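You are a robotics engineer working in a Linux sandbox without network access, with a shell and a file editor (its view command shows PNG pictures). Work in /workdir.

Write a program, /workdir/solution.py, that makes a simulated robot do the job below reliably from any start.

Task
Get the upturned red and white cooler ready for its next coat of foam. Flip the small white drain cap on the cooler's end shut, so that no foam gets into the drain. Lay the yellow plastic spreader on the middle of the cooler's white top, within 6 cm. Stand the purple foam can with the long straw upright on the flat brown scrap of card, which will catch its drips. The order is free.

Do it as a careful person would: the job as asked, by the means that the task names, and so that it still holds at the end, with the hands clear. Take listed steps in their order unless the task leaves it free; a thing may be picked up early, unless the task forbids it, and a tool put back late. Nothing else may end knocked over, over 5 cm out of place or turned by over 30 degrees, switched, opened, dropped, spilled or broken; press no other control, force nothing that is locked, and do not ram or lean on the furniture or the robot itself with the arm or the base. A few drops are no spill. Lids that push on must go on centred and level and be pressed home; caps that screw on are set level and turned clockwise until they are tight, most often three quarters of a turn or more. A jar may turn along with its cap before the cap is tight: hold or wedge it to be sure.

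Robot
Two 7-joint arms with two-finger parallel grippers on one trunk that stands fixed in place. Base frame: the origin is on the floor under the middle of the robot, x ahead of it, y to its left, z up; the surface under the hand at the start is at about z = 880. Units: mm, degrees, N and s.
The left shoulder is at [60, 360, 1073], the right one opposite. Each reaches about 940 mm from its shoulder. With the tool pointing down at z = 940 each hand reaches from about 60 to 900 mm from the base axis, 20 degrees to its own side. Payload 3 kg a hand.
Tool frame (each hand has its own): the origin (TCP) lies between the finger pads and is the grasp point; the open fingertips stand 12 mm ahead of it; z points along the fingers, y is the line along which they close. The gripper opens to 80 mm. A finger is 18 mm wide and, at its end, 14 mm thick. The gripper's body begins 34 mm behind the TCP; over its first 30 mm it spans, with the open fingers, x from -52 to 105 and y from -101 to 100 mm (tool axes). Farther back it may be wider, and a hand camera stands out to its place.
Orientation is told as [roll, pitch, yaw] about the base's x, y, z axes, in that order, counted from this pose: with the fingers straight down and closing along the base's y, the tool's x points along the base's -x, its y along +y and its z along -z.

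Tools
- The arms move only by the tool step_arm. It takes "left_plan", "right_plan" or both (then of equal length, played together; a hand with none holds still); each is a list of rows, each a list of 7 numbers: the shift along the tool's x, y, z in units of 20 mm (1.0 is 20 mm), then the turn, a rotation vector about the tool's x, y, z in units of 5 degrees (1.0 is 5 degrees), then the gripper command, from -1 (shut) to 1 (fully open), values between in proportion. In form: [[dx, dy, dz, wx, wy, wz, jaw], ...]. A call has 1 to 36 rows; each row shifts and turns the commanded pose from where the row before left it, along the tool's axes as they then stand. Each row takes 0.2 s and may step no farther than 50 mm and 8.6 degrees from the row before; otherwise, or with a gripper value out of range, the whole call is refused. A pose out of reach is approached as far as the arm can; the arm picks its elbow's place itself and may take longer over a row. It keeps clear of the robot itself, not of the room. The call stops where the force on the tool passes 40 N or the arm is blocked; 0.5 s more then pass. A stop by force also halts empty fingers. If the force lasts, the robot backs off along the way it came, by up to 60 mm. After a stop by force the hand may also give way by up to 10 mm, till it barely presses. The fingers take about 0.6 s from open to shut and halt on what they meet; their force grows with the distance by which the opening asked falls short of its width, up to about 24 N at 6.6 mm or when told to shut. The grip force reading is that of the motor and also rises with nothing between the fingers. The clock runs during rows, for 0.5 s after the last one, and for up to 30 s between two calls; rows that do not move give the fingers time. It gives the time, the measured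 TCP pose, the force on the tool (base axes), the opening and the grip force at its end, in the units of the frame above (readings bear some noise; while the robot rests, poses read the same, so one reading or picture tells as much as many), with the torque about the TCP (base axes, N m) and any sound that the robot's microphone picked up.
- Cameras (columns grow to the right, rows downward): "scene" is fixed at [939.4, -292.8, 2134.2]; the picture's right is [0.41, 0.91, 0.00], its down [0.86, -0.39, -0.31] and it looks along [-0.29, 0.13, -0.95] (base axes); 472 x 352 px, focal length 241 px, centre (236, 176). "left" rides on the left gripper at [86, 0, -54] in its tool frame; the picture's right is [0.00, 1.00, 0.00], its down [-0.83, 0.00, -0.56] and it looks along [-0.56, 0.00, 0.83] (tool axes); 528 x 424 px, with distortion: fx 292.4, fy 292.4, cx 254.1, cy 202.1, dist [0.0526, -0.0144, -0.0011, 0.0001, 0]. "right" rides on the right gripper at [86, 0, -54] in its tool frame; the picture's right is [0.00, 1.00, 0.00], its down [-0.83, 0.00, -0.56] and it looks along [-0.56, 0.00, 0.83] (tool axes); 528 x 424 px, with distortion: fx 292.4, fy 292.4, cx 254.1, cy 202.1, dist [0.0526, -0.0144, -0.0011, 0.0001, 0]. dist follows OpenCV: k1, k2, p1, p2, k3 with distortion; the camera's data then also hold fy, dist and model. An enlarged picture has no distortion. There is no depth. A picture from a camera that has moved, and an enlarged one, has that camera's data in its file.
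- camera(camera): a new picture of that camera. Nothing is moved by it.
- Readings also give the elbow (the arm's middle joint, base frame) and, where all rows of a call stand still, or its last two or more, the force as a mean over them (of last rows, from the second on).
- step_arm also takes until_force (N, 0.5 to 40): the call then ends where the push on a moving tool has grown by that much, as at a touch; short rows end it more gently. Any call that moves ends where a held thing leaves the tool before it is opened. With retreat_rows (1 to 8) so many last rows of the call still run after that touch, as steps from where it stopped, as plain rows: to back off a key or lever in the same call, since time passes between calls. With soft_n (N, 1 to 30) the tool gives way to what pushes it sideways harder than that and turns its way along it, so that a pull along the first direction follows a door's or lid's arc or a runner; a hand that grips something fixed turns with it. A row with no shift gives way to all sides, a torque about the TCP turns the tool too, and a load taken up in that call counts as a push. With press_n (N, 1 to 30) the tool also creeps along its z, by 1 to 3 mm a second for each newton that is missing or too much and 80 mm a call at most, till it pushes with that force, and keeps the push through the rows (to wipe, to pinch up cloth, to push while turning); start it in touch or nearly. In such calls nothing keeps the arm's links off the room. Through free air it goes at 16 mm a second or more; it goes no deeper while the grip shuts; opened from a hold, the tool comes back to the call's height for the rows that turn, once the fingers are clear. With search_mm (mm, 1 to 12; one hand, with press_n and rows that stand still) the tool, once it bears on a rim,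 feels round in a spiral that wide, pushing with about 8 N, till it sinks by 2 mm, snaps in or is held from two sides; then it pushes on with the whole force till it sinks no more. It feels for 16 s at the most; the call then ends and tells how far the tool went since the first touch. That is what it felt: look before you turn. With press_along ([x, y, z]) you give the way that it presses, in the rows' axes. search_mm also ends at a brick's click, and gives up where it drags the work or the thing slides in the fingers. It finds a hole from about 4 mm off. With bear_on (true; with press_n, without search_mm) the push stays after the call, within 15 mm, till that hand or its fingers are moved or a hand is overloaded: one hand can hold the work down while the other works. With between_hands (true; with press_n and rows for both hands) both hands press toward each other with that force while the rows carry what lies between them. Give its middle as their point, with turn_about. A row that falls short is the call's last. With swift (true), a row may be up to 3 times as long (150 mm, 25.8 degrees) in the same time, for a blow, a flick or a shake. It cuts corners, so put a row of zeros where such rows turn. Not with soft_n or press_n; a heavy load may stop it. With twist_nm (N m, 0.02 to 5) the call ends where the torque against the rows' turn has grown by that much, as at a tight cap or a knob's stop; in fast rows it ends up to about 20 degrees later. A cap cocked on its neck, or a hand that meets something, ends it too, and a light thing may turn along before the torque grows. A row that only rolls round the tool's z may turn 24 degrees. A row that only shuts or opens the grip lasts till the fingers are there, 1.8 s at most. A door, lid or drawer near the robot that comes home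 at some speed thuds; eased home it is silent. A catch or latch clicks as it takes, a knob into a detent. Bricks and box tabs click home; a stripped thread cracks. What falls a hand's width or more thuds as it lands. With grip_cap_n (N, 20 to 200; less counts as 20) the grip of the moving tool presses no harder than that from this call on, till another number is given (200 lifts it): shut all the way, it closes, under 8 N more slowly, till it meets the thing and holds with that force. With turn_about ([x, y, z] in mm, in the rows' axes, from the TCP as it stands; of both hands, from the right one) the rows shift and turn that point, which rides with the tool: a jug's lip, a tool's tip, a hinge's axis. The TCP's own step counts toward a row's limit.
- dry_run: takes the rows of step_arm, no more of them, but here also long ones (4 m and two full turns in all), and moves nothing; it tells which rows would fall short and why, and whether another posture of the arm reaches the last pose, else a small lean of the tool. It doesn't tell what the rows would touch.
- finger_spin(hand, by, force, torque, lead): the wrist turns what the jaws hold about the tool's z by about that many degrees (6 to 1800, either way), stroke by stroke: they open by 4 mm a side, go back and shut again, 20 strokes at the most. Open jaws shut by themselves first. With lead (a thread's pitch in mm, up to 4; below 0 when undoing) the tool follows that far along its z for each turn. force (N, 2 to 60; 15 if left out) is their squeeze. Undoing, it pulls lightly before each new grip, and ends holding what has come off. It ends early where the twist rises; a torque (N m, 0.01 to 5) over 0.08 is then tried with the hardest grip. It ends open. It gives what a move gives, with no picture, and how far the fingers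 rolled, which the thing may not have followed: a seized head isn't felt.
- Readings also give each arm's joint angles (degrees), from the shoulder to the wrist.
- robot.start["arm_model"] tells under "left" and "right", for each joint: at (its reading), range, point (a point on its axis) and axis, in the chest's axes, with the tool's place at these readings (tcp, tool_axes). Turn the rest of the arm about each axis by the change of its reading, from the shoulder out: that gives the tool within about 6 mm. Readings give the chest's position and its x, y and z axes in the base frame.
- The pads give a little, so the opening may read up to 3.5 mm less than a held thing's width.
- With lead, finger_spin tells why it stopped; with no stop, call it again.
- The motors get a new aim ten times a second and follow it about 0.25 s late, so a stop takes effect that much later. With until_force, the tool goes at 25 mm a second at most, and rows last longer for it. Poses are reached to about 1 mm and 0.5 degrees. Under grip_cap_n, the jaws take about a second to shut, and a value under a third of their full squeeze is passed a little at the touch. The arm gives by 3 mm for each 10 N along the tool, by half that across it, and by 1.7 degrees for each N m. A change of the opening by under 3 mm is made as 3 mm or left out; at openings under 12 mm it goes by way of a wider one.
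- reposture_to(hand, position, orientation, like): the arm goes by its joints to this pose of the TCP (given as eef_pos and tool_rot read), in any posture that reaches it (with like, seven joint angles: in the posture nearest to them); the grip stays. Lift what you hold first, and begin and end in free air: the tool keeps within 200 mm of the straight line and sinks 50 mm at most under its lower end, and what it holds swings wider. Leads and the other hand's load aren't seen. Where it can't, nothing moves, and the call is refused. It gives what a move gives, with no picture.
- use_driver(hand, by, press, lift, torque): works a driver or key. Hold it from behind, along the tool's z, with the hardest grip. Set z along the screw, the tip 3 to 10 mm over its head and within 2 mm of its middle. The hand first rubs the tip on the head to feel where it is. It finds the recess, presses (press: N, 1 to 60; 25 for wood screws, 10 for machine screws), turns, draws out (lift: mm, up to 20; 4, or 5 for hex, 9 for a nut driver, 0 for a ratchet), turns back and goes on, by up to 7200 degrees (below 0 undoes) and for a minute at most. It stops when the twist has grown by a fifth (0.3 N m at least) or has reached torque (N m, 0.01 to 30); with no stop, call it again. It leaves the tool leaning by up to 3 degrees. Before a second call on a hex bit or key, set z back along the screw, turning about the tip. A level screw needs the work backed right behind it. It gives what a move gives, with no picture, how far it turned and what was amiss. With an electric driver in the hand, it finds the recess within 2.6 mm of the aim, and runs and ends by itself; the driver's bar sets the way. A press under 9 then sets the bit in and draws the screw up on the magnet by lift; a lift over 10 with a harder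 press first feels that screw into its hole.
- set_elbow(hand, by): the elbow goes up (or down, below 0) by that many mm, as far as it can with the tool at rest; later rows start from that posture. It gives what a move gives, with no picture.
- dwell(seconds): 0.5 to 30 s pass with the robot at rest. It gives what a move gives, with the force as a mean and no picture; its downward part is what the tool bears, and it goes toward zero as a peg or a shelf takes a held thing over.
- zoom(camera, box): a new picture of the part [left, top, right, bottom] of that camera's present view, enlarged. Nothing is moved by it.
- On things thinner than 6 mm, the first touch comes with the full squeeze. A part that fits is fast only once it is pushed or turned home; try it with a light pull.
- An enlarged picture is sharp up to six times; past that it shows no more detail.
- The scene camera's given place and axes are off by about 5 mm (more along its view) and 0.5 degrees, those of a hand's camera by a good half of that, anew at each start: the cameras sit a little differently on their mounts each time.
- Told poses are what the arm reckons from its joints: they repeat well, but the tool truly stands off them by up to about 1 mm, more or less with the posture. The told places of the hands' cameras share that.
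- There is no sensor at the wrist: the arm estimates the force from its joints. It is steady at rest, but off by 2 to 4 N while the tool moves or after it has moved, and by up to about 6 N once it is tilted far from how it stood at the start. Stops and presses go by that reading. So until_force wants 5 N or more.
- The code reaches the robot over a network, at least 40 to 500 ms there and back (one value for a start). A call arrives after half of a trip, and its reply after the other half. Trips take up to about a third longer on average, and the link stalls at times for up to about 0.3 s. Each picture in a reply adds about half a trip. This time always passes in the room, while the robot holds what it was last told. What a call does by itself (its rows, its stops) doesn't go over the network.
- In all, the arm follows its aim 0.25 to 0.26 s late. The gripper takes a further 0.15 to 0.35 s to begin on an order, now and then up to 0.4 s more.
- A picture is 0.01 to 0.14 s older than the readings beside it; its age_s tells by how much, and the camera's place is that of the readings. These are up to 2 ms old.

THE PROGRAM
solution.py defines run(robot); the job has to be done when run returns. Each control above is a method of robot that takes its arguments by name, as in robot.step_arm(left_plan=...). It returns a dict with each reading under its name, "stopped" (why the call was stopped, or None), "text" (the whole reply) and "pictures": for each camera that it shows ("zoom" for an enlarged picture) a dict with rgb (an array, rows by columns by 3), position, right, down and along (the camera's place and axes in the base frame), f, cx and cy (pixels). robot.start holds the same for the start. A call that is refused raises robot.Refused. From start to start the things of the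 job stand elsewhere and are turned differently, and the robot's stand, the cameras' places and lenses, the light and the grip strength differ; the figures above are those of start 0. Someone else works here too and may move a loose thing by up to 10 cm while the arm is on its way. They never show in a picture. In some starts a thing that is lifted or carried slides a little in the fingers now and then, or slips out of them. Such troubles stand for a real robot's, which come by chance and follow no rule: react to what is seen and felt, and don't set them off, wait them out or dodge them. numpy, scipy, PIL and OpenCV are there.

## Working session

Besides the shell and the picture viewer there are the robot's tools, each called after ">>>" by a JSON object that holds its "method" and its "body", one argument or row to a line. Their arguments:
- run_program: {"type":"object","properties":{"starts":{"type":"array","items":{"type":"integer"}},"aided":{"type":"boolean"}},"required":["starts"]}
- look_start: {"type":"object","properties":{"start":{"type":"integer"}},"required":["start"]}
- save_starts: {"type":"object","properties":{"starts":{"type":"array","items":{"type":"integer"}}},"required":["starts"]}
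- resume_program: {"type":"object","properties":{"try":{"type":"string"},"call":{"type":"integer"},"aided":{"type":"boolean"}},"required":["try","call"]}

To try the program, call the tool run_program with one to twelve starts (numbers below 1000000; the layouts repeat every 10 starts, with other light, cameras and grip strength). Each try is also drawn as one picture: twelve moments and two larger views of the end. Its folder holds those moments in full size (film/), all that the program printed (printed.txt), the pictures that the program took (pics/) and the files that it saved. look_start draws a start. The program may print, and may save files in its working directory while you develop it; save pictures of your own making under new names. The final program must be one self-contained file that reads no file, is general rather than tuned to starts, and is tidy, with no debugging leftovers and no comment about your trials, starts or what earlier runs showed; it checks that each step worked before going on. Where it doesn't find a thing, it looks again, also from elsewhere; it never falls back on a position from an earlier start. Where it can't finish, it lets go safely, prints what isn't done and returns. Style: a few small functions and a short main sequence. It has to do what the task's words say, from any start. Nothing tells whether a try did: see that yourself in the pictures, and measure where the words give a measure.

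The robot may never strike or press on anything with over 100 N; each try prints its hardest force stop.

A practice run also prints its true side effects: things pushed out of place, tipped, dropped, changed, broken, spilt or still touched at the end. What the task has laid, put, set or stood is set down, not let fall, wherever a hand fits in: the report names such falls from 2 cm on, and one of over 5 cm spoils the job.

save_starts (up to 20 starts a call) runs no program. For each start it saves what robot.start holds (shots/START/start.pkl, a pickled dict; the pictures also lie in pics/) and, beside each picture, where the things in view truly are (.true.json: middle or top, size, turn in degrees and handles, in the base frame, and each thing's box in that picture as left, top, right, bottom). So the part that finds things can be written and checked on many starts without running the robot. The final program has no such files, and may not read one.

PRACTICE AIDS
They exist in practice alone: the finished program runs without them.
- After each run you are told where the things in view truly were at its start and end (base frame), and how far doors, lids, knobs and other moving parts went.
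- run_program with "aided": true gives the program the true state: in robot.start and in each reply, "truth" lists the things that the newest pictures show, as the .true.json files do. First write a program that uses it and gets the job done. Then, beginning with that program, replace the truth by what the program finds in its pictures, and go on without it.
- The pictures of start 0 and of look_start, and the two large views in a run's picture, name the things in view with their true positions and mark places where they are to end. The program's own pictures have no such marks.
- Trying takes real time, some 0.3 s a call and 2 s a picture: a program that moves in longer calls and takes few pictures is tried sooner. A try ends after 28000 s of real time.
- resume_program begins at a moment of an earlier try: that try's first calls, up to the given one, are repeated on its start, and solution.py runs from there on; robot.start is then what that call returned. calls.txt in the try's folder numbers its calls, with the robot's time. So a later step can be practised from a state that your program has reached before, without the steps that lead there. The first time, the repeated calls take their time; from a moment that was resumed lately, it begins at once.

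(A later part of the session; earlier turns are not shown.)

View /workdir/view/g.png

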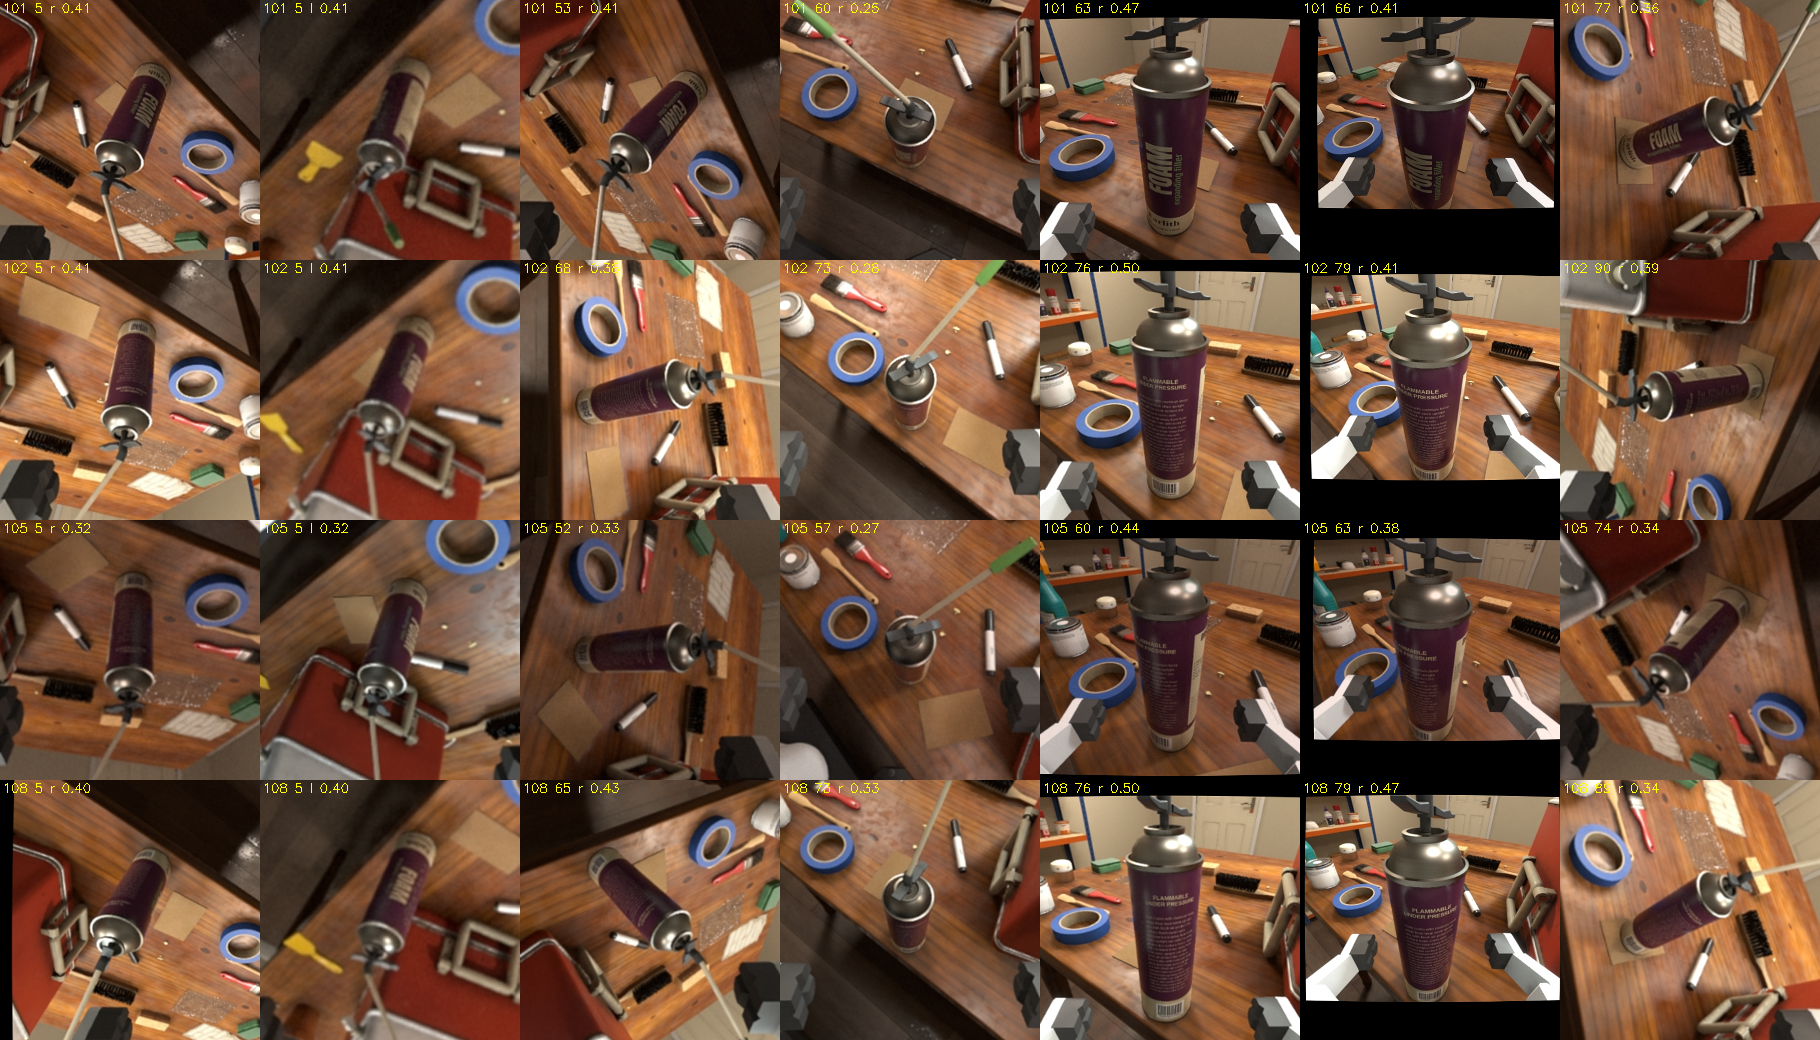

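```bash
cd /workdir && ls && wc -l src/* && cat build.sh && cat src/a_head.py src/b_geo.py src/c_shapes.py src/d_view.py
```

```text
base.py
build.sh
dev.py
exp1.py
exp2.py
exp3.py
exp4.py
f1.txt
f2.txt
fake.py
grid.py
kin.py
lay.py
lib.py
mont.py
pics
runs
shots
solution.py
src
start0
summ.py
t1.py
t10.py
t11.py
t12.py
t13.py
t14.py
t15.py
t16.py
t2.py
t3.py
t4.py
t5.py
t6.py
t7.py
t8.py
t9.py
view
   19 src/a_head.py
   58 src/b_geo.py
   44 src/c_shapes.py
   68 src/d_view.py
  101 src/e_find.py
   60 src/f_room.py
   82 src/g_arm.py
   63 src/h_robot.py
  131 src/i_plan.py
   71 src/j_see.py
  178 src/k_steps.py
   80 src/z_debug.py
  955 total
#!/bin/bash
# build.sh            -> clean solution.py ; build.sh debug [overrides] -> with debug layer
cd /workdir; cat src/[a-y]_*.py > solution.py
if [ "$1" = debug ]; then sed "s/@OVERRIDE@/$2/" src/z_debug.py >> solution.py; fi
python -c "import ast;ast.parse(open('/workdir/solution.py').read())"; wc -l solution.py
"""Shut the cooler's drain cap, lay the spreader on the cooler, stand the foam can on the card.

Things are found by fitting their outlines to the pictures. Moves are chosen by following many
possible hand paths with a model of the arm and taking the one with the most room.
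Lengths are in mm, angles in degrees, poses are 4 x 4 matrices in the base frame.
"""
from collections import namedtuple

import cv2
import numpy as np
from scipy.spatial.transform import Rotation

TABLE = 880.0


class Trouble(Exception):
    """A step can't go on as it was planned."""


# ---------------------------------------------------------------- geometry

def shift(x=0.0, y=0.0, z=0.0):
    """Poses that only shift; the arguments may be arrays."""
    offset = np.stack(np.broadcast_arrays(x, y, z), -1)
    pose = np.tile(np.eye(4), offset.shape[:-1] + (1, 1))
    pose[..., :3, 3] = offset
    return pose


def turn(axis, angle):
    """Poses that only turn about the axis 'x', 'y' or 'z'; the angle may be an array."""
    angle = np.radians(angle)
    i, j = {"x": (1, 2), "y": (2, 0), "z": (0, 1)}[axis]
    pose = shift(np.zeros(np.shape(angle)))
    pose[..., i, i] = pose[..., j, j] = np.cos(angle)
    pose[..., j, i], pose[..., i, j] = np.sin(angle), -np.sin(angle)
    return pose


def on_table(place):
    """Poses for rows of (x, y, yaw)."""
    place = np.asarray(place, float)
    return shift(place[..., 0], place[..., 1], TABLE) @ turn("z", place[..., 2])


def carry(pose, points):
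    """Points given in a pose's frame, in the frame that the pose is given in."""
    return np.asarray(points, float) @ np.swapaxes(pose[..., :3, :3], -1, -2) + pose[..., None, :3, 3]


def twist(a, b):
    """The rotation vectors (radians, base axes) that turn poses a into poses b."""
    return Rotation.from_matrix(b[..., :3, :3] @ np.swapaxes(a[..., :3, :3], -1, -2)).as_rotvec()


def combos(*choices):
    """Every combination of the choices, one per row."""
    return np.stack(np.meshgrid(*choices, indexing="ij"), -1).reshape(-1, len(choices)).astype(float)


def rounded(half_x, half_y, radius):
    """The corners of a rounded rectangle, counter-clockwise."""
    angle = np.radians(np.linspace(0, 90, 7) + np.arange(0, 360, 90)[:, None])
    centres = np.array([(1, 1), (-1, 1), (-1, -1), (1, -1)]) * (half_x - radius, half_y - radius)
    return (centres[:, None] + radius * np.stack([np.cos(angle), np.sin(angle)], -1)).reshape(-1, 2)


def outline(corners, z, count):
    """Evenly spread points on a flat counter-clockwise polygon, and the outward normals there."""
    ring = np.array([*corners, corners[0]], float)
    run = np.r_[0, np.cumsum(np.linalg.norm(np.diff(ring, axis=0), axis=1))]
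    at = (np.arange(count) + 0.5) * run[-1] / count
    here, ahead = (np.array([np.interp(s, run, c) for c in ring.T]) for s in (at, at + 0.01))
    dx, dy = (ahead - here) / np.linalg.norm(ahead - here, axis=0)
    return np.c_[here.T, np.full(count, z)], np.c_[dy, -dx, np.zeros(count)]


# ---------------------------------------------------------------- the things, in their own frames

# Cooler: x points away from the robot, y along the cooler toward its drain end, z up from the table.
COOLER_HEIGHT = 314.0
COOLER_TOP = outline(rounded(153, 263, 20), 311, 48)
COOLER_RIM = outline(rounded(170, 287, 28), 220, 48)
COOLER_FOOT = outline(rounded(168, 285, 28), 48, 48)
COOLER_BLOCKS = np.array([(166, 280, 314, 20), (173, 289, 232, 24),      # half sizes, height, corner radius
                          (85, 316, 135, 5), (181, 210, 70, 5)], float)
# Drain: origin on the cap's hinge, x into the wall, z along the hinge; the shut cap points along -y.
DRAIN = shift(-183, 257.5, 250) @ turn("y", 14)
SPOUT = shift(0, -13) @ turn("y", -90)                                   # z out of the spout
SPREADER_SIDE = np.array([(-76.5, 9), (-72, 13.5), (-60, 17.5), (-30, 15), (2, 12), (14, 15.5), (22, 29),
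                          (31, 34), (76.5, 38.5)])
SPREADER = outline(np.r_[SPREADER_SIDE * (1, -1), SPREADER_SIDE[::-1]], 3, 56)
CARD = outline([(60, -40), (60, 40), (-60, 40), (-60, -40)], 2.5, 40)
CAN_RADIUS = 33.0
STRAW = np.linspace((0, 0, 250), (104, 0, 352), 9)                       # its last points are the green tip


def circle(radius, z, count=24):
    return outline(rounded(radius, radius, radius), z, count)


def cap_surface():
    """Points on the rim and faces of the cap's disc and tab, and the normals there, in the spout's frame."""
    tab = [(4.5, -11), (-4.5, -11), (-4.5, -19), (4.5, -19)]
    parts = [circle(11.3, 3), outline(tab, 3.5, 12)]
    for points, side in ((circle(10, 5.5, 16)[0], 1), (circle(10, 0.3, 16)[0], -1),
                         (outline(tab, 5, 8)[0], 1), (outline(tab, 2, 8)[0], -1)):
        parts.append((points, np.tile((0, 0, side), (len(points), 1))))
    return tuple(np.concatenate(part) for part in zip(*parts))


def finger_edges():
    """Edges of the open fingers that the hand's camera sees, in the tool frame."""
    edges = [((7, 41, 11.4), (7, 53, 11.4), (0, 0, 1)), ((7, 54.6, 10.4), (7, 55.2, -2.6), (0, 1, 0)),
             ((7, 49.8, 10.4), (7, 50.2, -2.6), (0, 1, 0)), ((7, 42, -3.7), (7, 49, -3.7), (0, 0, -1)),
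             ((-11, 41.5, -3.6), (-11, 48, -3.6), (-1, 0, 0))]
    points = np.concatenate([np.linspace(a, b, 6) for a, b, _ in edges])
    normals = np.repeat([normal for *_, normal in edges], 6, 0)
    return np.r_[points, points * (1, -1, 1)], np.r_[normals, normals * (1, -1, 1)]


# ---------------------------------------------------------------- pictures

class View:
    """A picture without distortion, as logarithmic colour ratios; hidden pixels are NaN."""

    def __init__(self, picture, mount_error=0.0):
        lens = np.array([[picture["f"], 0, picture["cx"] - 0.5],
                         [0, picture.get("fy", picture["f"]), picture["cy"] - 0.5], [0, 0, 1]])
        rgb = cv2.GaussianBlur(np.asarray(picture["rgb"], np.float32), (0, 0), 0.7)
        if "dist" in picture:
            rgb = cv2.undistort(rgb, lens, np.asarray(picture["dist"], float))
        self.eye = np.asarray(picture["position"], float) + mount_error
        self.focal = picture["f"]
        axes = np.array([picture["right"], picture["down"], picture["along"]], float)
        self.matrix = lens @ np.c_[axes, -axes @ self.eye]
        red, green, blue = np.moveaxis(np.log(rgb + 6), -1, 0)
        self.tones = {"red": red - green, "yellow": green - blue, "light": green,
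                      "green": 2 * green - red - blue, "grey": np.minimum(blue - red, -0.2),
                      "purple": np.minimum(red - green, 0.3 + blue - green)}
        self.hidden = np.zeros(green.shape, np.uint8)

    def pixels(self, poses, points):
        """Columns, rows and depths of the points for each of the poses."""
        points = np.c_[points, np.ones(len(points))].T.astype(np.float32)
        u, v, depth = np.moveaxis((self.matrix @ poses).astype(np.float32) @ points, -2, 0)
        scale = np.maximum(depth, 1e-3)
        return u / scale, v / scale, depth

    def hide(self, points):
        """Rule out the convex hull of some points, as far as they lie before the camera."""
        u, v, depth = self.pixels(np.eye(4), points)
        corners = np.c_[u, v][depth > 5]
        if len(corners) > 2:
            cv2.fillConvexPoly(self.hidden, cv2.convexHull(corners.astype(np.int32)), 1)

    def sample(self, tone, poses, points):
        u, v, depth = self.pixels(poses, points)
        image = np.where(self.hidden, np.float32("nan"), self.tones[tone])
        u = np.where(depth > 5, np.clip(u, -9, 9999), -9).astype(np.float32)
        return cv2.remap(image, u, np.clip(v, -9, 9999), cv2.INTER_LINEAR, borderValue=float("nan"))

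    def edge(self, tone, poses, shape, reach, full):
        """How much higher a tone is inside an outline than outside, from -1 to 1; 0 where unseen."""
        points, normals = shape
        step = self.sample(tone, poses, points - reach * normals) - self.sample(tone, poses, points + reach * normals)
        return np.nan_to_num(np.clip(step / full, -1, 1))

    def border(self, poses, shape, reach):
        """How much the colours differ across an outline, from 0 to 1."""
        return np.mean([np.abs(self.edge(tone, poses, shape, reach, full))
                        for tone, full in (("red", 0.3), ("yellow", 0.3), ("light", 0.6))], 0)

    def share(self, tone, poses, points, low, high):
        """The share of the points at which a tone has risen from low to high."""
        return np.nan_to_num(np.clip((self.sample(tone, poses, points) - low) / (high - low), 0, 1)).mean(-1)


def search(score, centre, span, step, rounds=9):
    """The best parameters within centre +- span, and their score(parameters, scale): coarse to fine."""
    tries = combos(*(c + np.arange(-(s // d), s // d + 1) * d for c, s, d in zip(centre, span, step)))
    around = combos(*[(-1, 0, 1)] * len(step)) * step
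    for scale in 0.7 ** np.arange(rounds):
        scores = np.concatenate([score(part, scale) for part in np.array_split(tries, 1 + len(tries) // 20000)])
        best = tries[np.argsort(-scores)[:max(3, int(40 * scale ** 2))]]
        tries = np.unique((best[:, None] + around * scale / 2).reshape(-1, len(step)), axis=0)
    return best[0], scores.max()
```

```bash
cd /workdir && cat src/e_find.py src/f_room.py
```

```text
# ---------------------------------------------------------------- finding things

def find_mount_error(views, tools):
    """How far a hand's camera sits off its told place (tool axes), from where it sees the fingers."""
    edges = finger_edges()

    def score(error, scale):
        return np.mean([np.abs(view.edge("light", tool @ shift(*-error.T), edges, max(0.5, 1.5 * scale), 0.8)).mean(1)
                        for view, tool in zip(views, tools)], 0)
    error, fit = search(score, (0, 0, 0), (8, 8, 8), (1, 1, 1))
    return error if fit > 0.45 else np.zeros(3)


def find_cooler(views, near=None):
    """The cooler's (x, y, yaw) by its white top and red wall, and how well that fits."""
    coarse = 40 if near is None else 8

    def score(place, scale):
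        poses, reach = on_table(place), max(3, coarse * scale)
        fit = np.mean([view.edge(tone, poses, shape, reach, 0.5).mean(1) for view in views for tone, shape in
                       (("grey", COOLER_TOP), ("grey", COOLER_RIM), ("red", COOLER_FOOT))], 0)
        return fit if near is None else fit - 1e-4 * np.abs((place - near) * (1, 1, 5)).sum(1)
    if near is None:
        return search(score, (750, -50, 0), (400, 440, 80), (40, 40, 8), rounds=12)
    return search(score, near, (24, 24, 3), (8, 8, 1.5))


def find_drain(views, near):
    """The drain's pose by the spout's bore and the cap's outline, the cap's angle, and how well they fit."""
    flange, bore, cap = circle(13.5, -15), circle(6, -2.5), cap_surface()

    def score(values, scale):
        hinges, reach = near @ shift(*values[:, :3].T), max(1.0, 3 * scale)
        spouts, caps = hinges @ SPOUT, hinges @ turn("z", -values[:, 3]) @ SPOUT
        return np.mean([0.3 * view.edge("yellow", spouts, flange, 1.5 * reach, 0.12).mean(1)
                        - 0.5 * view.edge("light", spouts, bore, 1.3 * reach, 0.6).mean(1)
                        + 1.5 * view.edge("grey", caps, cap, 1.5 * reach, 0.4).mean(1) for view in views], 0)
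    values, fit = search(score, (0, 0, 0, 70), (15, 15, 3, 70), (3, 3, 3, 10))
    return near @ shift(*values[:3]), values[3], fit


def find_spreader(views, centre, span, height=0.0):
    """The (x, y, yaw) of the spreader lying at a height over the table, and how well it fits."""
    body = np.array([(-60, 8, 6), (-40, 0, 6), (-15, 0, 6), (10, 0, 4), (40, 22, 2), (40, -22, 2), (65, 25, 2),
                     (65, -25, 2)])

    def score(place, scale):
        poses = shift(z=height) @ on_table(place)
        return np.max([view.edge("green", poses, SPREADER, max(1.5, 10 * scale), 0.4).mean(1)
                       * view.share("green", poses, body, 0.1, 0.4) * view.share("red", poses, body, -0.1, 0.0)
                       for view in views], 0)
    return search(score, (*centre[:2], 0), (*span, 180), (14, 14, 15), rounds=11)


def find_card(views, centre, span):
    """The card's (x, y, yaw): a plain rectangle that is less red than the wood round it."""
    body = np.c_[combos((-48, -16, 16, 48), (-28, 0, 28)), np.full(12, 2.5)]

    def score(place, scale):
        poses = on_table(place)
        fits = np.array([view.edge("green", poses, CARD, max(2.5, 8 * scale), 0.1).mean(1)
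                         * view.share("red", poses, body, 0.0, 0.15) ** 0.5 for view in views])
        return (fits.max(0) + fits.mean(0)) / 2
    return search(score, (*centre[:2], 0), (*span, 90), (10, 10, 12), rounds=10)


def find_can(views, centre, span):
    """The standing can's (x, y) by its purple body and its outline, and how well that fits."""
    angle = np.radians(np.linspace(-70, 70, 8))
    arc = CAN_RADIUS * np.c_[np.cos(angle), np.sin(angle), 0 * angle]
    up = np.tile((0, 0, 1.0), (len(arc), 1))
    body = np.concatenate([arc + up * z for z in (70, 120, 175)])
    flanks = np.c_[np.zeros(16), combos((-1, 1), np.linspace(15, 180, 8))]

    def fit(view, place, reach):
        toward = view.eye[:2] - place
        poses = on_table(np.c_[place, np.degrees(np.arctan2(toward[:, 1], toward[:, 0]))])
        sine = CAN_RADIUS / max(60, np.linalg.norm(view.eye[:2] - centre[:2]))
        sides = flanks * (0, CAN_RADIUS / np.sqrt(1 - sine ** 2), 1), flanks * (0, 1, 0)
        ends = np.r_[arc + up * 45, arc + up * 186], np.r_[-up, up]
        return (view.share("purple", poses, body, 0.25, 0.45) + view.border(poses, sides, reach).mean(1)
                + view.edge("purple", poses, ends, 2 * reach, 0.3).mean(1)
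                + 0.3 * view.border(poses, (arc, -up), 2 * reach).mean(1)) / 3.3

    def score(place, scale):
        fits = np.array([fit(view, place, max(1.2, 8 * scale)) for view in views])
        return (fits.max(0) + fits.mean(0)) / 2
    return search(score, centre[:2], span, (10, 10), rounds=11)


def find_straw(views, can):
    """The yaw toward which the can's straw leans, by its green tip, and how well that fits."""
    yaws = np.arange(-180.0, 180.0)
    poses = shift(*can[:2], TABLE) @ turn("z", yaws)
    tip = np.linspace(STRAW[-3], STRAW[-1], 5)[1:]
    fits = np.sum([view.share("green", poses, tip, 0.3, 0.6) * (1 - view.share("red", poses, tip, -0.1, 0.1))
                   for view in views], 0)
    fits = np.mean([np.roll(fits, k) for k in range(-2, 3)], 0)
    return yaws[fits.argmax()], fits.max()


# ---------------------------------------------------------------- room to move

def block_gap(points, half_x, half_y, height, radius):
    """Distance from points to an upright block with rounded corners that stands on the origin."""
    x, y = np.abs(points[..., 0]) - half_x + radius, np.abs(points[..., 1]) - half_y + radius
    side = np.hypot(np.maximum(x, 0), np.maximum(y, 0)) + np.minimum(np.maximum(x, y), 0) - radius
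    over = points[..., 2] - height
    return np.hypot(np.maximum(side, 0), np.maximum(over, 0)) + np.minimum(np.maximum(side, over), 0)


def ball_gap(balls, others):
    """Least distance between two sets of balls (x, y, z, radius), for each row of the first."""
    a, b = balls[..., :3], others[..., :3]
    square = (a * a).sum(-1)[..., None] + (b * b).sum(-1)[..., None, :] - 2 * a @ np.swapaxes(b, -1, -2)
    return (np.sqrt(np.maximum(square, 0)) - balls[..., 3:] - others[..., None, :, 3]).min((-1, -2))


def placed(pose, balls):
    """Balls given in a pose's frame, in the frame that the pose is given in."""
    centres = carry(pose, balls[..., :3])
    return np.concatenate([centres, np.broadcast_to(balls[..., 3:], centres.shape[:-1] + (1,))], -1)


CAN_BODY = np.array([(0, 0, z, CAN_RADIUS) for z in np.linspace(33, 185, 7)])
CAN_HEAD = np.r_[[(-28, 0, 225, 11), (0, 0, 230, 16), (18, 0, 235, 11)], np.c_[STRAW, np.full(9, 9)]]
CAN = np.r_[CAN_BODY, CAN_HEAD]
SPOUT_BALLS = np.array([(8, -14, 0, 14)], float)
CAP_BALLS = np.array([(-3, -14, 0, 12), (-3, -28, 0, 7)], float)
MAST = np.array([(-167, 0, z, 70) for z in range(800, 1900, 70)], float)


class Room:
    """What is known of the things' places, as (x, y, yaw); None for what hasn't been found."""

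    def __init__(self):
        self.cooler = self.drain = self.spreader = self.can = self.card = None
        self.cap_angle = 132.0

    def cooler_gap(self, balls):
        local = carry(np.linalg.inv(on_table(self.cooler)), balls[..., :3])
        return np.min([(block_gap(local, *block) - balls[..., 3]).min(-1) for block in COOLER_BLOCKS], 0)

    def clutter_gap(self, balls):
        """Room to the parts of the table where tall things may stand: all of it till the can is found."""
        x, y, z, radius = np.moveaxis(balls, -1, 0)
        gap = np.maximum(self.cooler[0] - 400 - x, z - TABLE - 340)
        if self.can is not None:
            gap = np.maximum(gap, np.minimum(y - self.cooler[1] + 420, max(self.can[1], self.cooler[1] + 400) + 300 - y))
        return (gap - radius).min(-1)

    def fixtures(self, drain=True, can=CAN):
        """Balls round the mast, the drain and the given parts of the can."""
        balls = [MAST]
        if drain:
            balls += [placed(self.drain, SPOUT_BALLS), placed(self.drain @ turn("z", -self.cap_angle), CAP_BALLS)]
        if self.can is not None:
            balls.append(placed(on_table(self.can), can))
        return np.concatenate(balls)
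```

```bash
cd /workdir && cat src/g_arm.py src/h_robot.py src/i_plan.py
```

```text
# ---------------------------------------------------------------- the arms

DOWN = turn("y", 180)                                  # the tool pointing down, camera toward the robot
CAMERA = shift(86, 0, -54) @ turn("y", -34.3)          # a hand's camera in the tool frame; it looks along z
HAND = np.array([(0, y, z, 20) for y in range(-81, 82, 27) for z in (-56, -82)]
                + [(x, y, z, 8) for x in (-12, 12) for y in (-93, 93) for z in (-44, -95)]
                + [(-34, 0, -52, 18), (-34, 0, -70, 18), (-46, 0, -40, 6), (88, 0, -58, 22), (55, 0, -80, 18),
                   (0, 70, -122, 28), (0, 0, -135, 48), (0, 0, -190, 50), (0, 0, -245, 54)], float)


def finger_balls(width):
    return np.array([(0, side * (width / 2 + y), z, r) for side in (-1, 1)
                     for y, z, r in ((7, 3, 9), (10, -12, 11), (15, -28, 12))])


def between(start, goal, step, degrees):
    """Poses along the straight ways from start to goal, the last being the goal."""
    spin, way = twist(start, goal), goal[..., :3, 3] - start[..., :3, 3]
    count = np.maximum(np.linalg.norm(way, axis=-1) / step, np.degrees(np.linalg.norm(spin, axis=-1)) / degrees)
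    count = max(1, int(np.ceil(np.max(count))))
    for part in np.arange(1, count + 1) / count:
        pose = start.copy()
        pose[..., :3, :3] = Rotation.from_rotvec(spin * part).as_matrix() @ start[..., :3, :3]
        pose[..., :3, 3] += way * part
        yield pose


class ArmModel:
    """Kinematics of one arm, for many rows of joint angles at once."""

    def __init__(self, start, side):
        model, chest = start["arm_model"][side], np.eye(4)
        chest[:3, :3], chest[:3, 3] = np.transpose(start["chest axes"]), start["chest position"]
        self.at, (self.low, self.high) = np.array(model["at"]), np.transpose(model["range"])
        self.points, self.axes = carry(chest, model["point"]), np.array(model["axis"]) @ chest[:3, :3].T
        self.axes /= np.linalg.norm(self.axes, axis=1, keepdims=True)
        self.tool = chest @ shift(*model["tcp"])
        self.tool[:3, :3] = chest[:3, :3] @ Rotation.from_matrix(np.transpose(model["tool_axes"])).as_matrix()
        self.shoulder = self.points[0]
        self.column = np.array([(*self.shoulder - (0, 0, z), 90) for z in (0, 100, 200, 300)])

    def frames(self, joints):
        """The tool's pose, and a point and the axis of each joint."""
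        pose, points, axes = shift(np.zeros(len(joints))), [], []
        for point, axis, angle in zip(self.points, self.axes, np.radians(joints - self.at).T):
            points.append(pose[:, :3, :3] @ point + pose[:, :3, 3])
            axes.append(pose[:, :3, :3] @ axis)
            cross, angle = np.cross(np.eye(3), axis), angle[:, None, None]
            pose[:, :3, :3] = pose[:, :3, :3] @ (np.eye(3) + np.sin(angle) * cross + (1 - np.cos(angle)) * cross @ cross)
            pose[:, :3, 3] = points[-1] - pose[:, :3, :3] @ point
        return pose @ self.tool, np.stack(points, 1), np.stack(axes, 1)

    def solve(self, goal, joints, rounds):
        """Joint angles that reach the goals with the least motion, and by how many mm they miss."""
        for _ in range(rounds):
            tool, points, axes = self.frames(joints)
            error = np.c_[(goal[:, :3, 3] - tool[:, :3, 3]) / 300, twist(tool, goal)]
            size = np.linalg.norm(error, axis=1, keepdims=True)
            effect = np.concatenate([np.cross(axes, tool[:, None, :3, 3] - points) / 300, axes], 2)
            pull = np.linalg.solve(np.swapaxes(effect, 1, 2) @ effect + 1e-3 * np.eye(6),
                                   (error / np.maximum(1, 2 * size))[..., None])
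            joints = np.clip(joints + np.degrees(effect @ pull)[..., 0], self.low, self.high)
        return joints, 300 * size[:, 0]

    def slack(self, joints):
        """Degrees left to the nearest joint limit or to the stretched arm."""
        return np.minimum(np.minimum(joints - self.low, self.high - joints).min(1), joints[:, 3] - 33)

    def balls(self, joints, width):
        """Balls round the upper arm (4), the forearm (8), the hand, and last the fingers (6)."""
        tool, points, axes = self.frames(joints)
        shoulder, elbow, wrist = points[:, 1], points[:, 3], points[:, 4]
        back, bulge = axes[:, 4] * np.sign(self.axes[4] @ (self.points[3] - self.points[4])), -axes[:, 5]
        links = [(shoulder + 60 * axes[:, 1], 70), (shoulder - 60 * axes[:, 1], 70),
                 (0.6 * shoulder + 0.4 * points[:, 2], 65), (0.25 * shoulder + 0.75 * points[:, 2], 65),
                 (elbow + 60 * axes[:, 3], 62), (elbow - 60 * axes[:, 3], 62), (wrist + 320 * back, 62),
                 (wrist + 230 * back, 60), (wrist + 150 * back + 75 * bulge, 40),
                 (wrist + 75 * back + 85 * bulge, 42), (wrist + 75 * bulge, 56), (wrist, 56)]
        links = np.stack([np.c_[centre, np.full(len(centre), radius)] for centre, radius in links], 1)
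        return np.concatenate([links, placed(tool, np.r_[HAND, finger_balls(width)])], 1)


class Arm(ArmModel):
    """One arm of the robot: its readings, its moves and its camera."""

    def __init__(self, robot, side):
        super().__init__(robot.start, side)
        self.robot, self.side, self.jaw, self.parked = robot, side, 1.0, False
        self.read(robot.start)
        self.mount = find_mount_error([View(robot.start["pictures"][side])], [self.pose])

    def read(self, reply):
        roll, pitch, yaw = reply[self.side + "_tool_rot"]
        self.pose = shift(*reply[self.side + "_eef_pos"]) @ turn("z", yaw) @ turn("y", pitch) @ turn("x", roll) @ DOWN
        self.joints, self.width = np.array(reply[self.side + "_joint angles"]), reply[self.side + "_width"]
        self.reply = reply

    def view(self, picture=None):
        """The camera's present view, with the fingers ruled out."""
        if picture is None:
            picture = self.robot.camera(camera=self.side)["pictures"][self.side]
        view = View(picture, self.pose[:3, :3] @ self.mount)
        for side in (-1, 1):
            for inner, outer, tip in ((-4, 20, 14), (5, 32, -3)):
                across = side * (self.width / 2 + np.array((inner, outer)))
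                view.hide(carry(self.pose, combos((-12, 12), across, (-34, tip))))
        return view

    def send(self, rows, **options):
        rows = np.c_[rows, np.full(len(rows), self.jaw)]
        self.read(self.robot.step_arm(**{self.side + "_plan": rows.tolist()}, **options))

    def grip(self, opening):
        self.jaw = opening / 40 - 1
        self.send(np.zeros((4, 6)))

    def move(self, *goals, step=35, **options):
        """Go straight from goal to goal. Only until_force may end that early: then the result is True."""
        poses = [self.pose]
        for goal in goals:
            poses += between(poses[-1], goal, step, max(1, step / 5))
        steps = np.linalg.inv(poses[:-1]) @ poses[1:]
        rows = np.c_[steps[:, :3, 3] / 20, np.degrees(twist(np.eye(4), steps)) / 5]
        for first in range(0, len(rows), 36):
            self.send(rows[first:first + 36], **options)
            if self.reply["stopped"] and "until_force" in options:
                return True
            aim = poses[min(first + 36, len(rows))]
            if self.reply["stopped"] or np.linalg.norm((aim - self.pose)[:3, 3]) > 12:
                raise Trouble(f"the {self.side} arm didn't get there ({self.reply['stopped'] or 'out of reach'})")
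        return False

    def travel(self, joints):
        """Go to these joint angles along the straight way in joint space."""
        self.parked = False
        count = int(np.abs(joints - self.joints).max() // 50) + 1
        for via in np.linspace(self.joints, joints, count + 1)[1:]:
            pose = self.frames(via[None])[0][0]
            angles = Rotation.from_matrix((pose @ DOWN)[:3, :3]).as_euler("xyz", degrees=True)
            self.read(self.robot.reposture_to(hand=self.side, position=pose[:3, 3].tolist(),
                                              orientation=angles.tolist(), like=via.tolist()))
            if self.reply["stopped"]:
                raise Trouble(f"the {self.side} arm was stopped")


# ---------------------------------------------------------------- choosing moves

# A straight piece of a route: the hand's poses at its end (one for each choice of the route's options),
# the balls to keep clear of, the fingers' opening, balls round what they hold (tool frame),
# and whether the fingers are meant to come down on a top.
Leg = namedtuple("Leg", "poses avoid width load lands", defaults=(80, None, False))


def aimed(target, azimuth, elevation, distance, roll=0.0):
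    """Hand poses whose camera looks at the target along an azimuth, down at an elevation."""
    return (shift(*target) @ turn("z", azimuth) @ turn("y", 90 + elevation) @ shift(z=-distance)
            @ turn("z", roll) @ np.linalg.inv(CAMERA))


class Job(Room):
    """The robot in the room: it chooses an arm and a posture for a route, and takes pictures."""

    def __init__(self, robot):
        super().__init__()
        self.robot, self.arms = robot, [Arm(robot, "right"), Arm(robot, "left")]
        self.random = np.random.default_rng(0)

    def other(self, arm):
        return self.arms[arm is self.arms[0]]

    def scene(self):
        return View(self.robot.camera(camera="scene")["pictures"]["scene"])

    def spare(self, arm, joints, leg, rows):
        """The room that rows of joint angles leave to the things, to the robot itself and to its limits."""
        balls, other = arm.balls(joints, leg.width), self.other(arm)
        balls[:, -6:, 2] += 30 * leg.lands
        robot = np.r_[other.balls(other.joints[None], 80)[0], other.column]
        heights = balls[..., 2] - balls[..., 3] - TABLE
        gaps = [self.cooler_gap(balls) - 5, ball_gap(balls, leg.avoid) - 5, self.clutter_gap(balls[:, 4:]),
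                heights[:, 4:12].min(1) - 65, heights[:, 12:].min(1) - 8, 2 * (arm.slack(joints) - 3),
                ball_gap(balls, robot) - 25, ball_gap(balls[:, 10:], arm.column) - 10,
                ball_gap(balls[:, 10:], balls[:, :3]) - 10]
        if leg.load is not None:
            load = placed(arm.frames(joints)[0], leg.load[rows])
            gaps += [self.cooler_gap(load), ball_gap(load, np.r_[leg.avoid, robot]), ball_gap(load, balls[:, :12])]
        return np.min(gaps, 0)

    def follow(self, arm, joints, legs, room, floor=0):
        """The room at the tightest place along the legs from rows of joint angles on; rows end at the floor."""
        joints, room, poses = joints.copy(), room.copy(), arm.frames(joints)[0]
        for leg in legs:
            rows = np.flatnonzero(room > floor)
            for pose in between(poses[rows], leg.poses[rows], 35, 10) if len(rows) else ():
                live = rows[room[rows] > floor]
                if len(live):
                    after, miss = arm.solve(pose[room[rows] > floor], joints[live], 3)
                    jump = np.abs(after - joints[live]).max(1)
                    room[live] = np.min([room[live], self.spare(arm, after, leg, live), 40 - 10 * miss, 60 - 2 * jump], 0)
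                    joints[live] = after
            poses = leg.poses
        return room

    def rate(self, arm, legs, seeds, floor):
        """Joint angles for the first pose of each route, and the room on the way there and along it."""
        joints, miss = arm.solve(legs[0].poses, seeds, 20)
        ease = np.min([arm.slack(joints) - 12, 150 - joints[:, 3], 62 - np.abs(joints[:, 1])], 0)
        room = np.min([self.spare(arm, joints, legs[0], None) - 10, 3 * ease, 30 - 30 * (miss // 1)], 0)
        room = self.follow(arm, joints, legs[1:], room, floor)
        for part in np.arange(1, 12) / 12:
            live = np.flatnonzero(room > floor)
            if len(live):
                via = arm.joints + part * (joints[live] - arm.joints)
                room[live] = np.minimum(room[live], self.spare(arm, via, legs[0], live) + 5 - 80 * part * (1 - part))
        return joints, room

    def best(self, arm, route, ideal, spread, count):
        """The options within ideal +- spread and the first joint angles that give a route the most room."""
        ideal, spread = np.array(ideal, float), np.array(spread, float)
        offs = self.random.uniform(-1, 1, (count, len(ideal)))
        seeds = self.random.uniform(arm.low, arm.high, (count, 7)) * (0.5, 0.4, 0.5, 0.8, 0.7, 0.8, 0.7)
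        seeds[::3] = arm.joints + self.random.normal(0, 15, seeds[::3].shape)
        for floor in (-40, -25, -10, 0):
            joints, room = self.rate(arm, route(ideal + spread * offs), seeds, floor)
            worth = room + 2 * np.minimum(room, 8) - 4 * (offs ** 2).sum(1) - 0.05 * np.abs(joints - arm.joints).max(1)
            order = np.argsort(-np.where(room > floor, worth, -np.inf))[:min(16, (room > floor).sum())]
            if not len(order):
                return None
            plan, picks = (ideal + spread * offs[order[:1]], joints[order[0]]), np.resize(order, 160)
            jitter = self.random.normal(size=(160, 7 + len(ideal))) * (np.arange(160) >= len(order))[:, None]
            offs, seeds = np.clip(offs[picks] + 0.15 * jitter[:, 7:], -1, 1), joints[picks] + 10 * jitter[:, :7]
        return plan

    def check(self, arm, legs):
        if self.follow(arm, arm.joints[None], legs, np.ones(1))[0] <= 0:
            raise Trouble("the way isn't free")

    def enter(self, arm, route, ideal, spread, count):
        """Take the arm to the first pose of a route that it can follow; gives the options, or None."""
        plan = self.best(arm, route, ideal, spread, count)
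        if plan is None:
            return None
        try:
            arm.travel(plan[1])
            self.check(arm, route(plan[0]))
        except (Trouble, self.robot.Refused):
            return None
        return plan[0]

    def park(self, arm):
        """Take an arm out to its own side, from where its camera watches the table."""
        side = np.sign(arm.shoulder[1])

        def route(options):
            return [Leg(aimed((self.cooler[0] - 280, 280 * side, TABLE + 80), *options.T), self.fixtures())]
        for count in (300, 1000, 1000):
            if not arm.parked:
                arm.parked = self.enter(arm, route, (-65 * side, 42, 650, 0), (15, 6, 60, 60), count) is not None

    def begin(self, route, ideal, spread):
        """Take whichever arm can follow the route to its first pose, the other being out of the way."""
        for which, count in ((0, 500), (0, 1500), (1, 1000), (1, 2000), (0, 3000)):
            arm = self.arms[which]
            self.park(self.other(arm))
            options = self.enter(arm, route, ideal, spread, count)
            if options is not None:
                return arm, options
        raise Trouble("neither arm has room for it")

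    def look_at(self, target, ideal, spread):
        """Aim a hand's camera at the target from about this azimuth, elevation and distance."""
        def route(options):
            return [Leg(aimed(target, *options.T), self.fixtures())]
        return self.begin(route, (*ideal, 0), (*spread, 180))[0]
```

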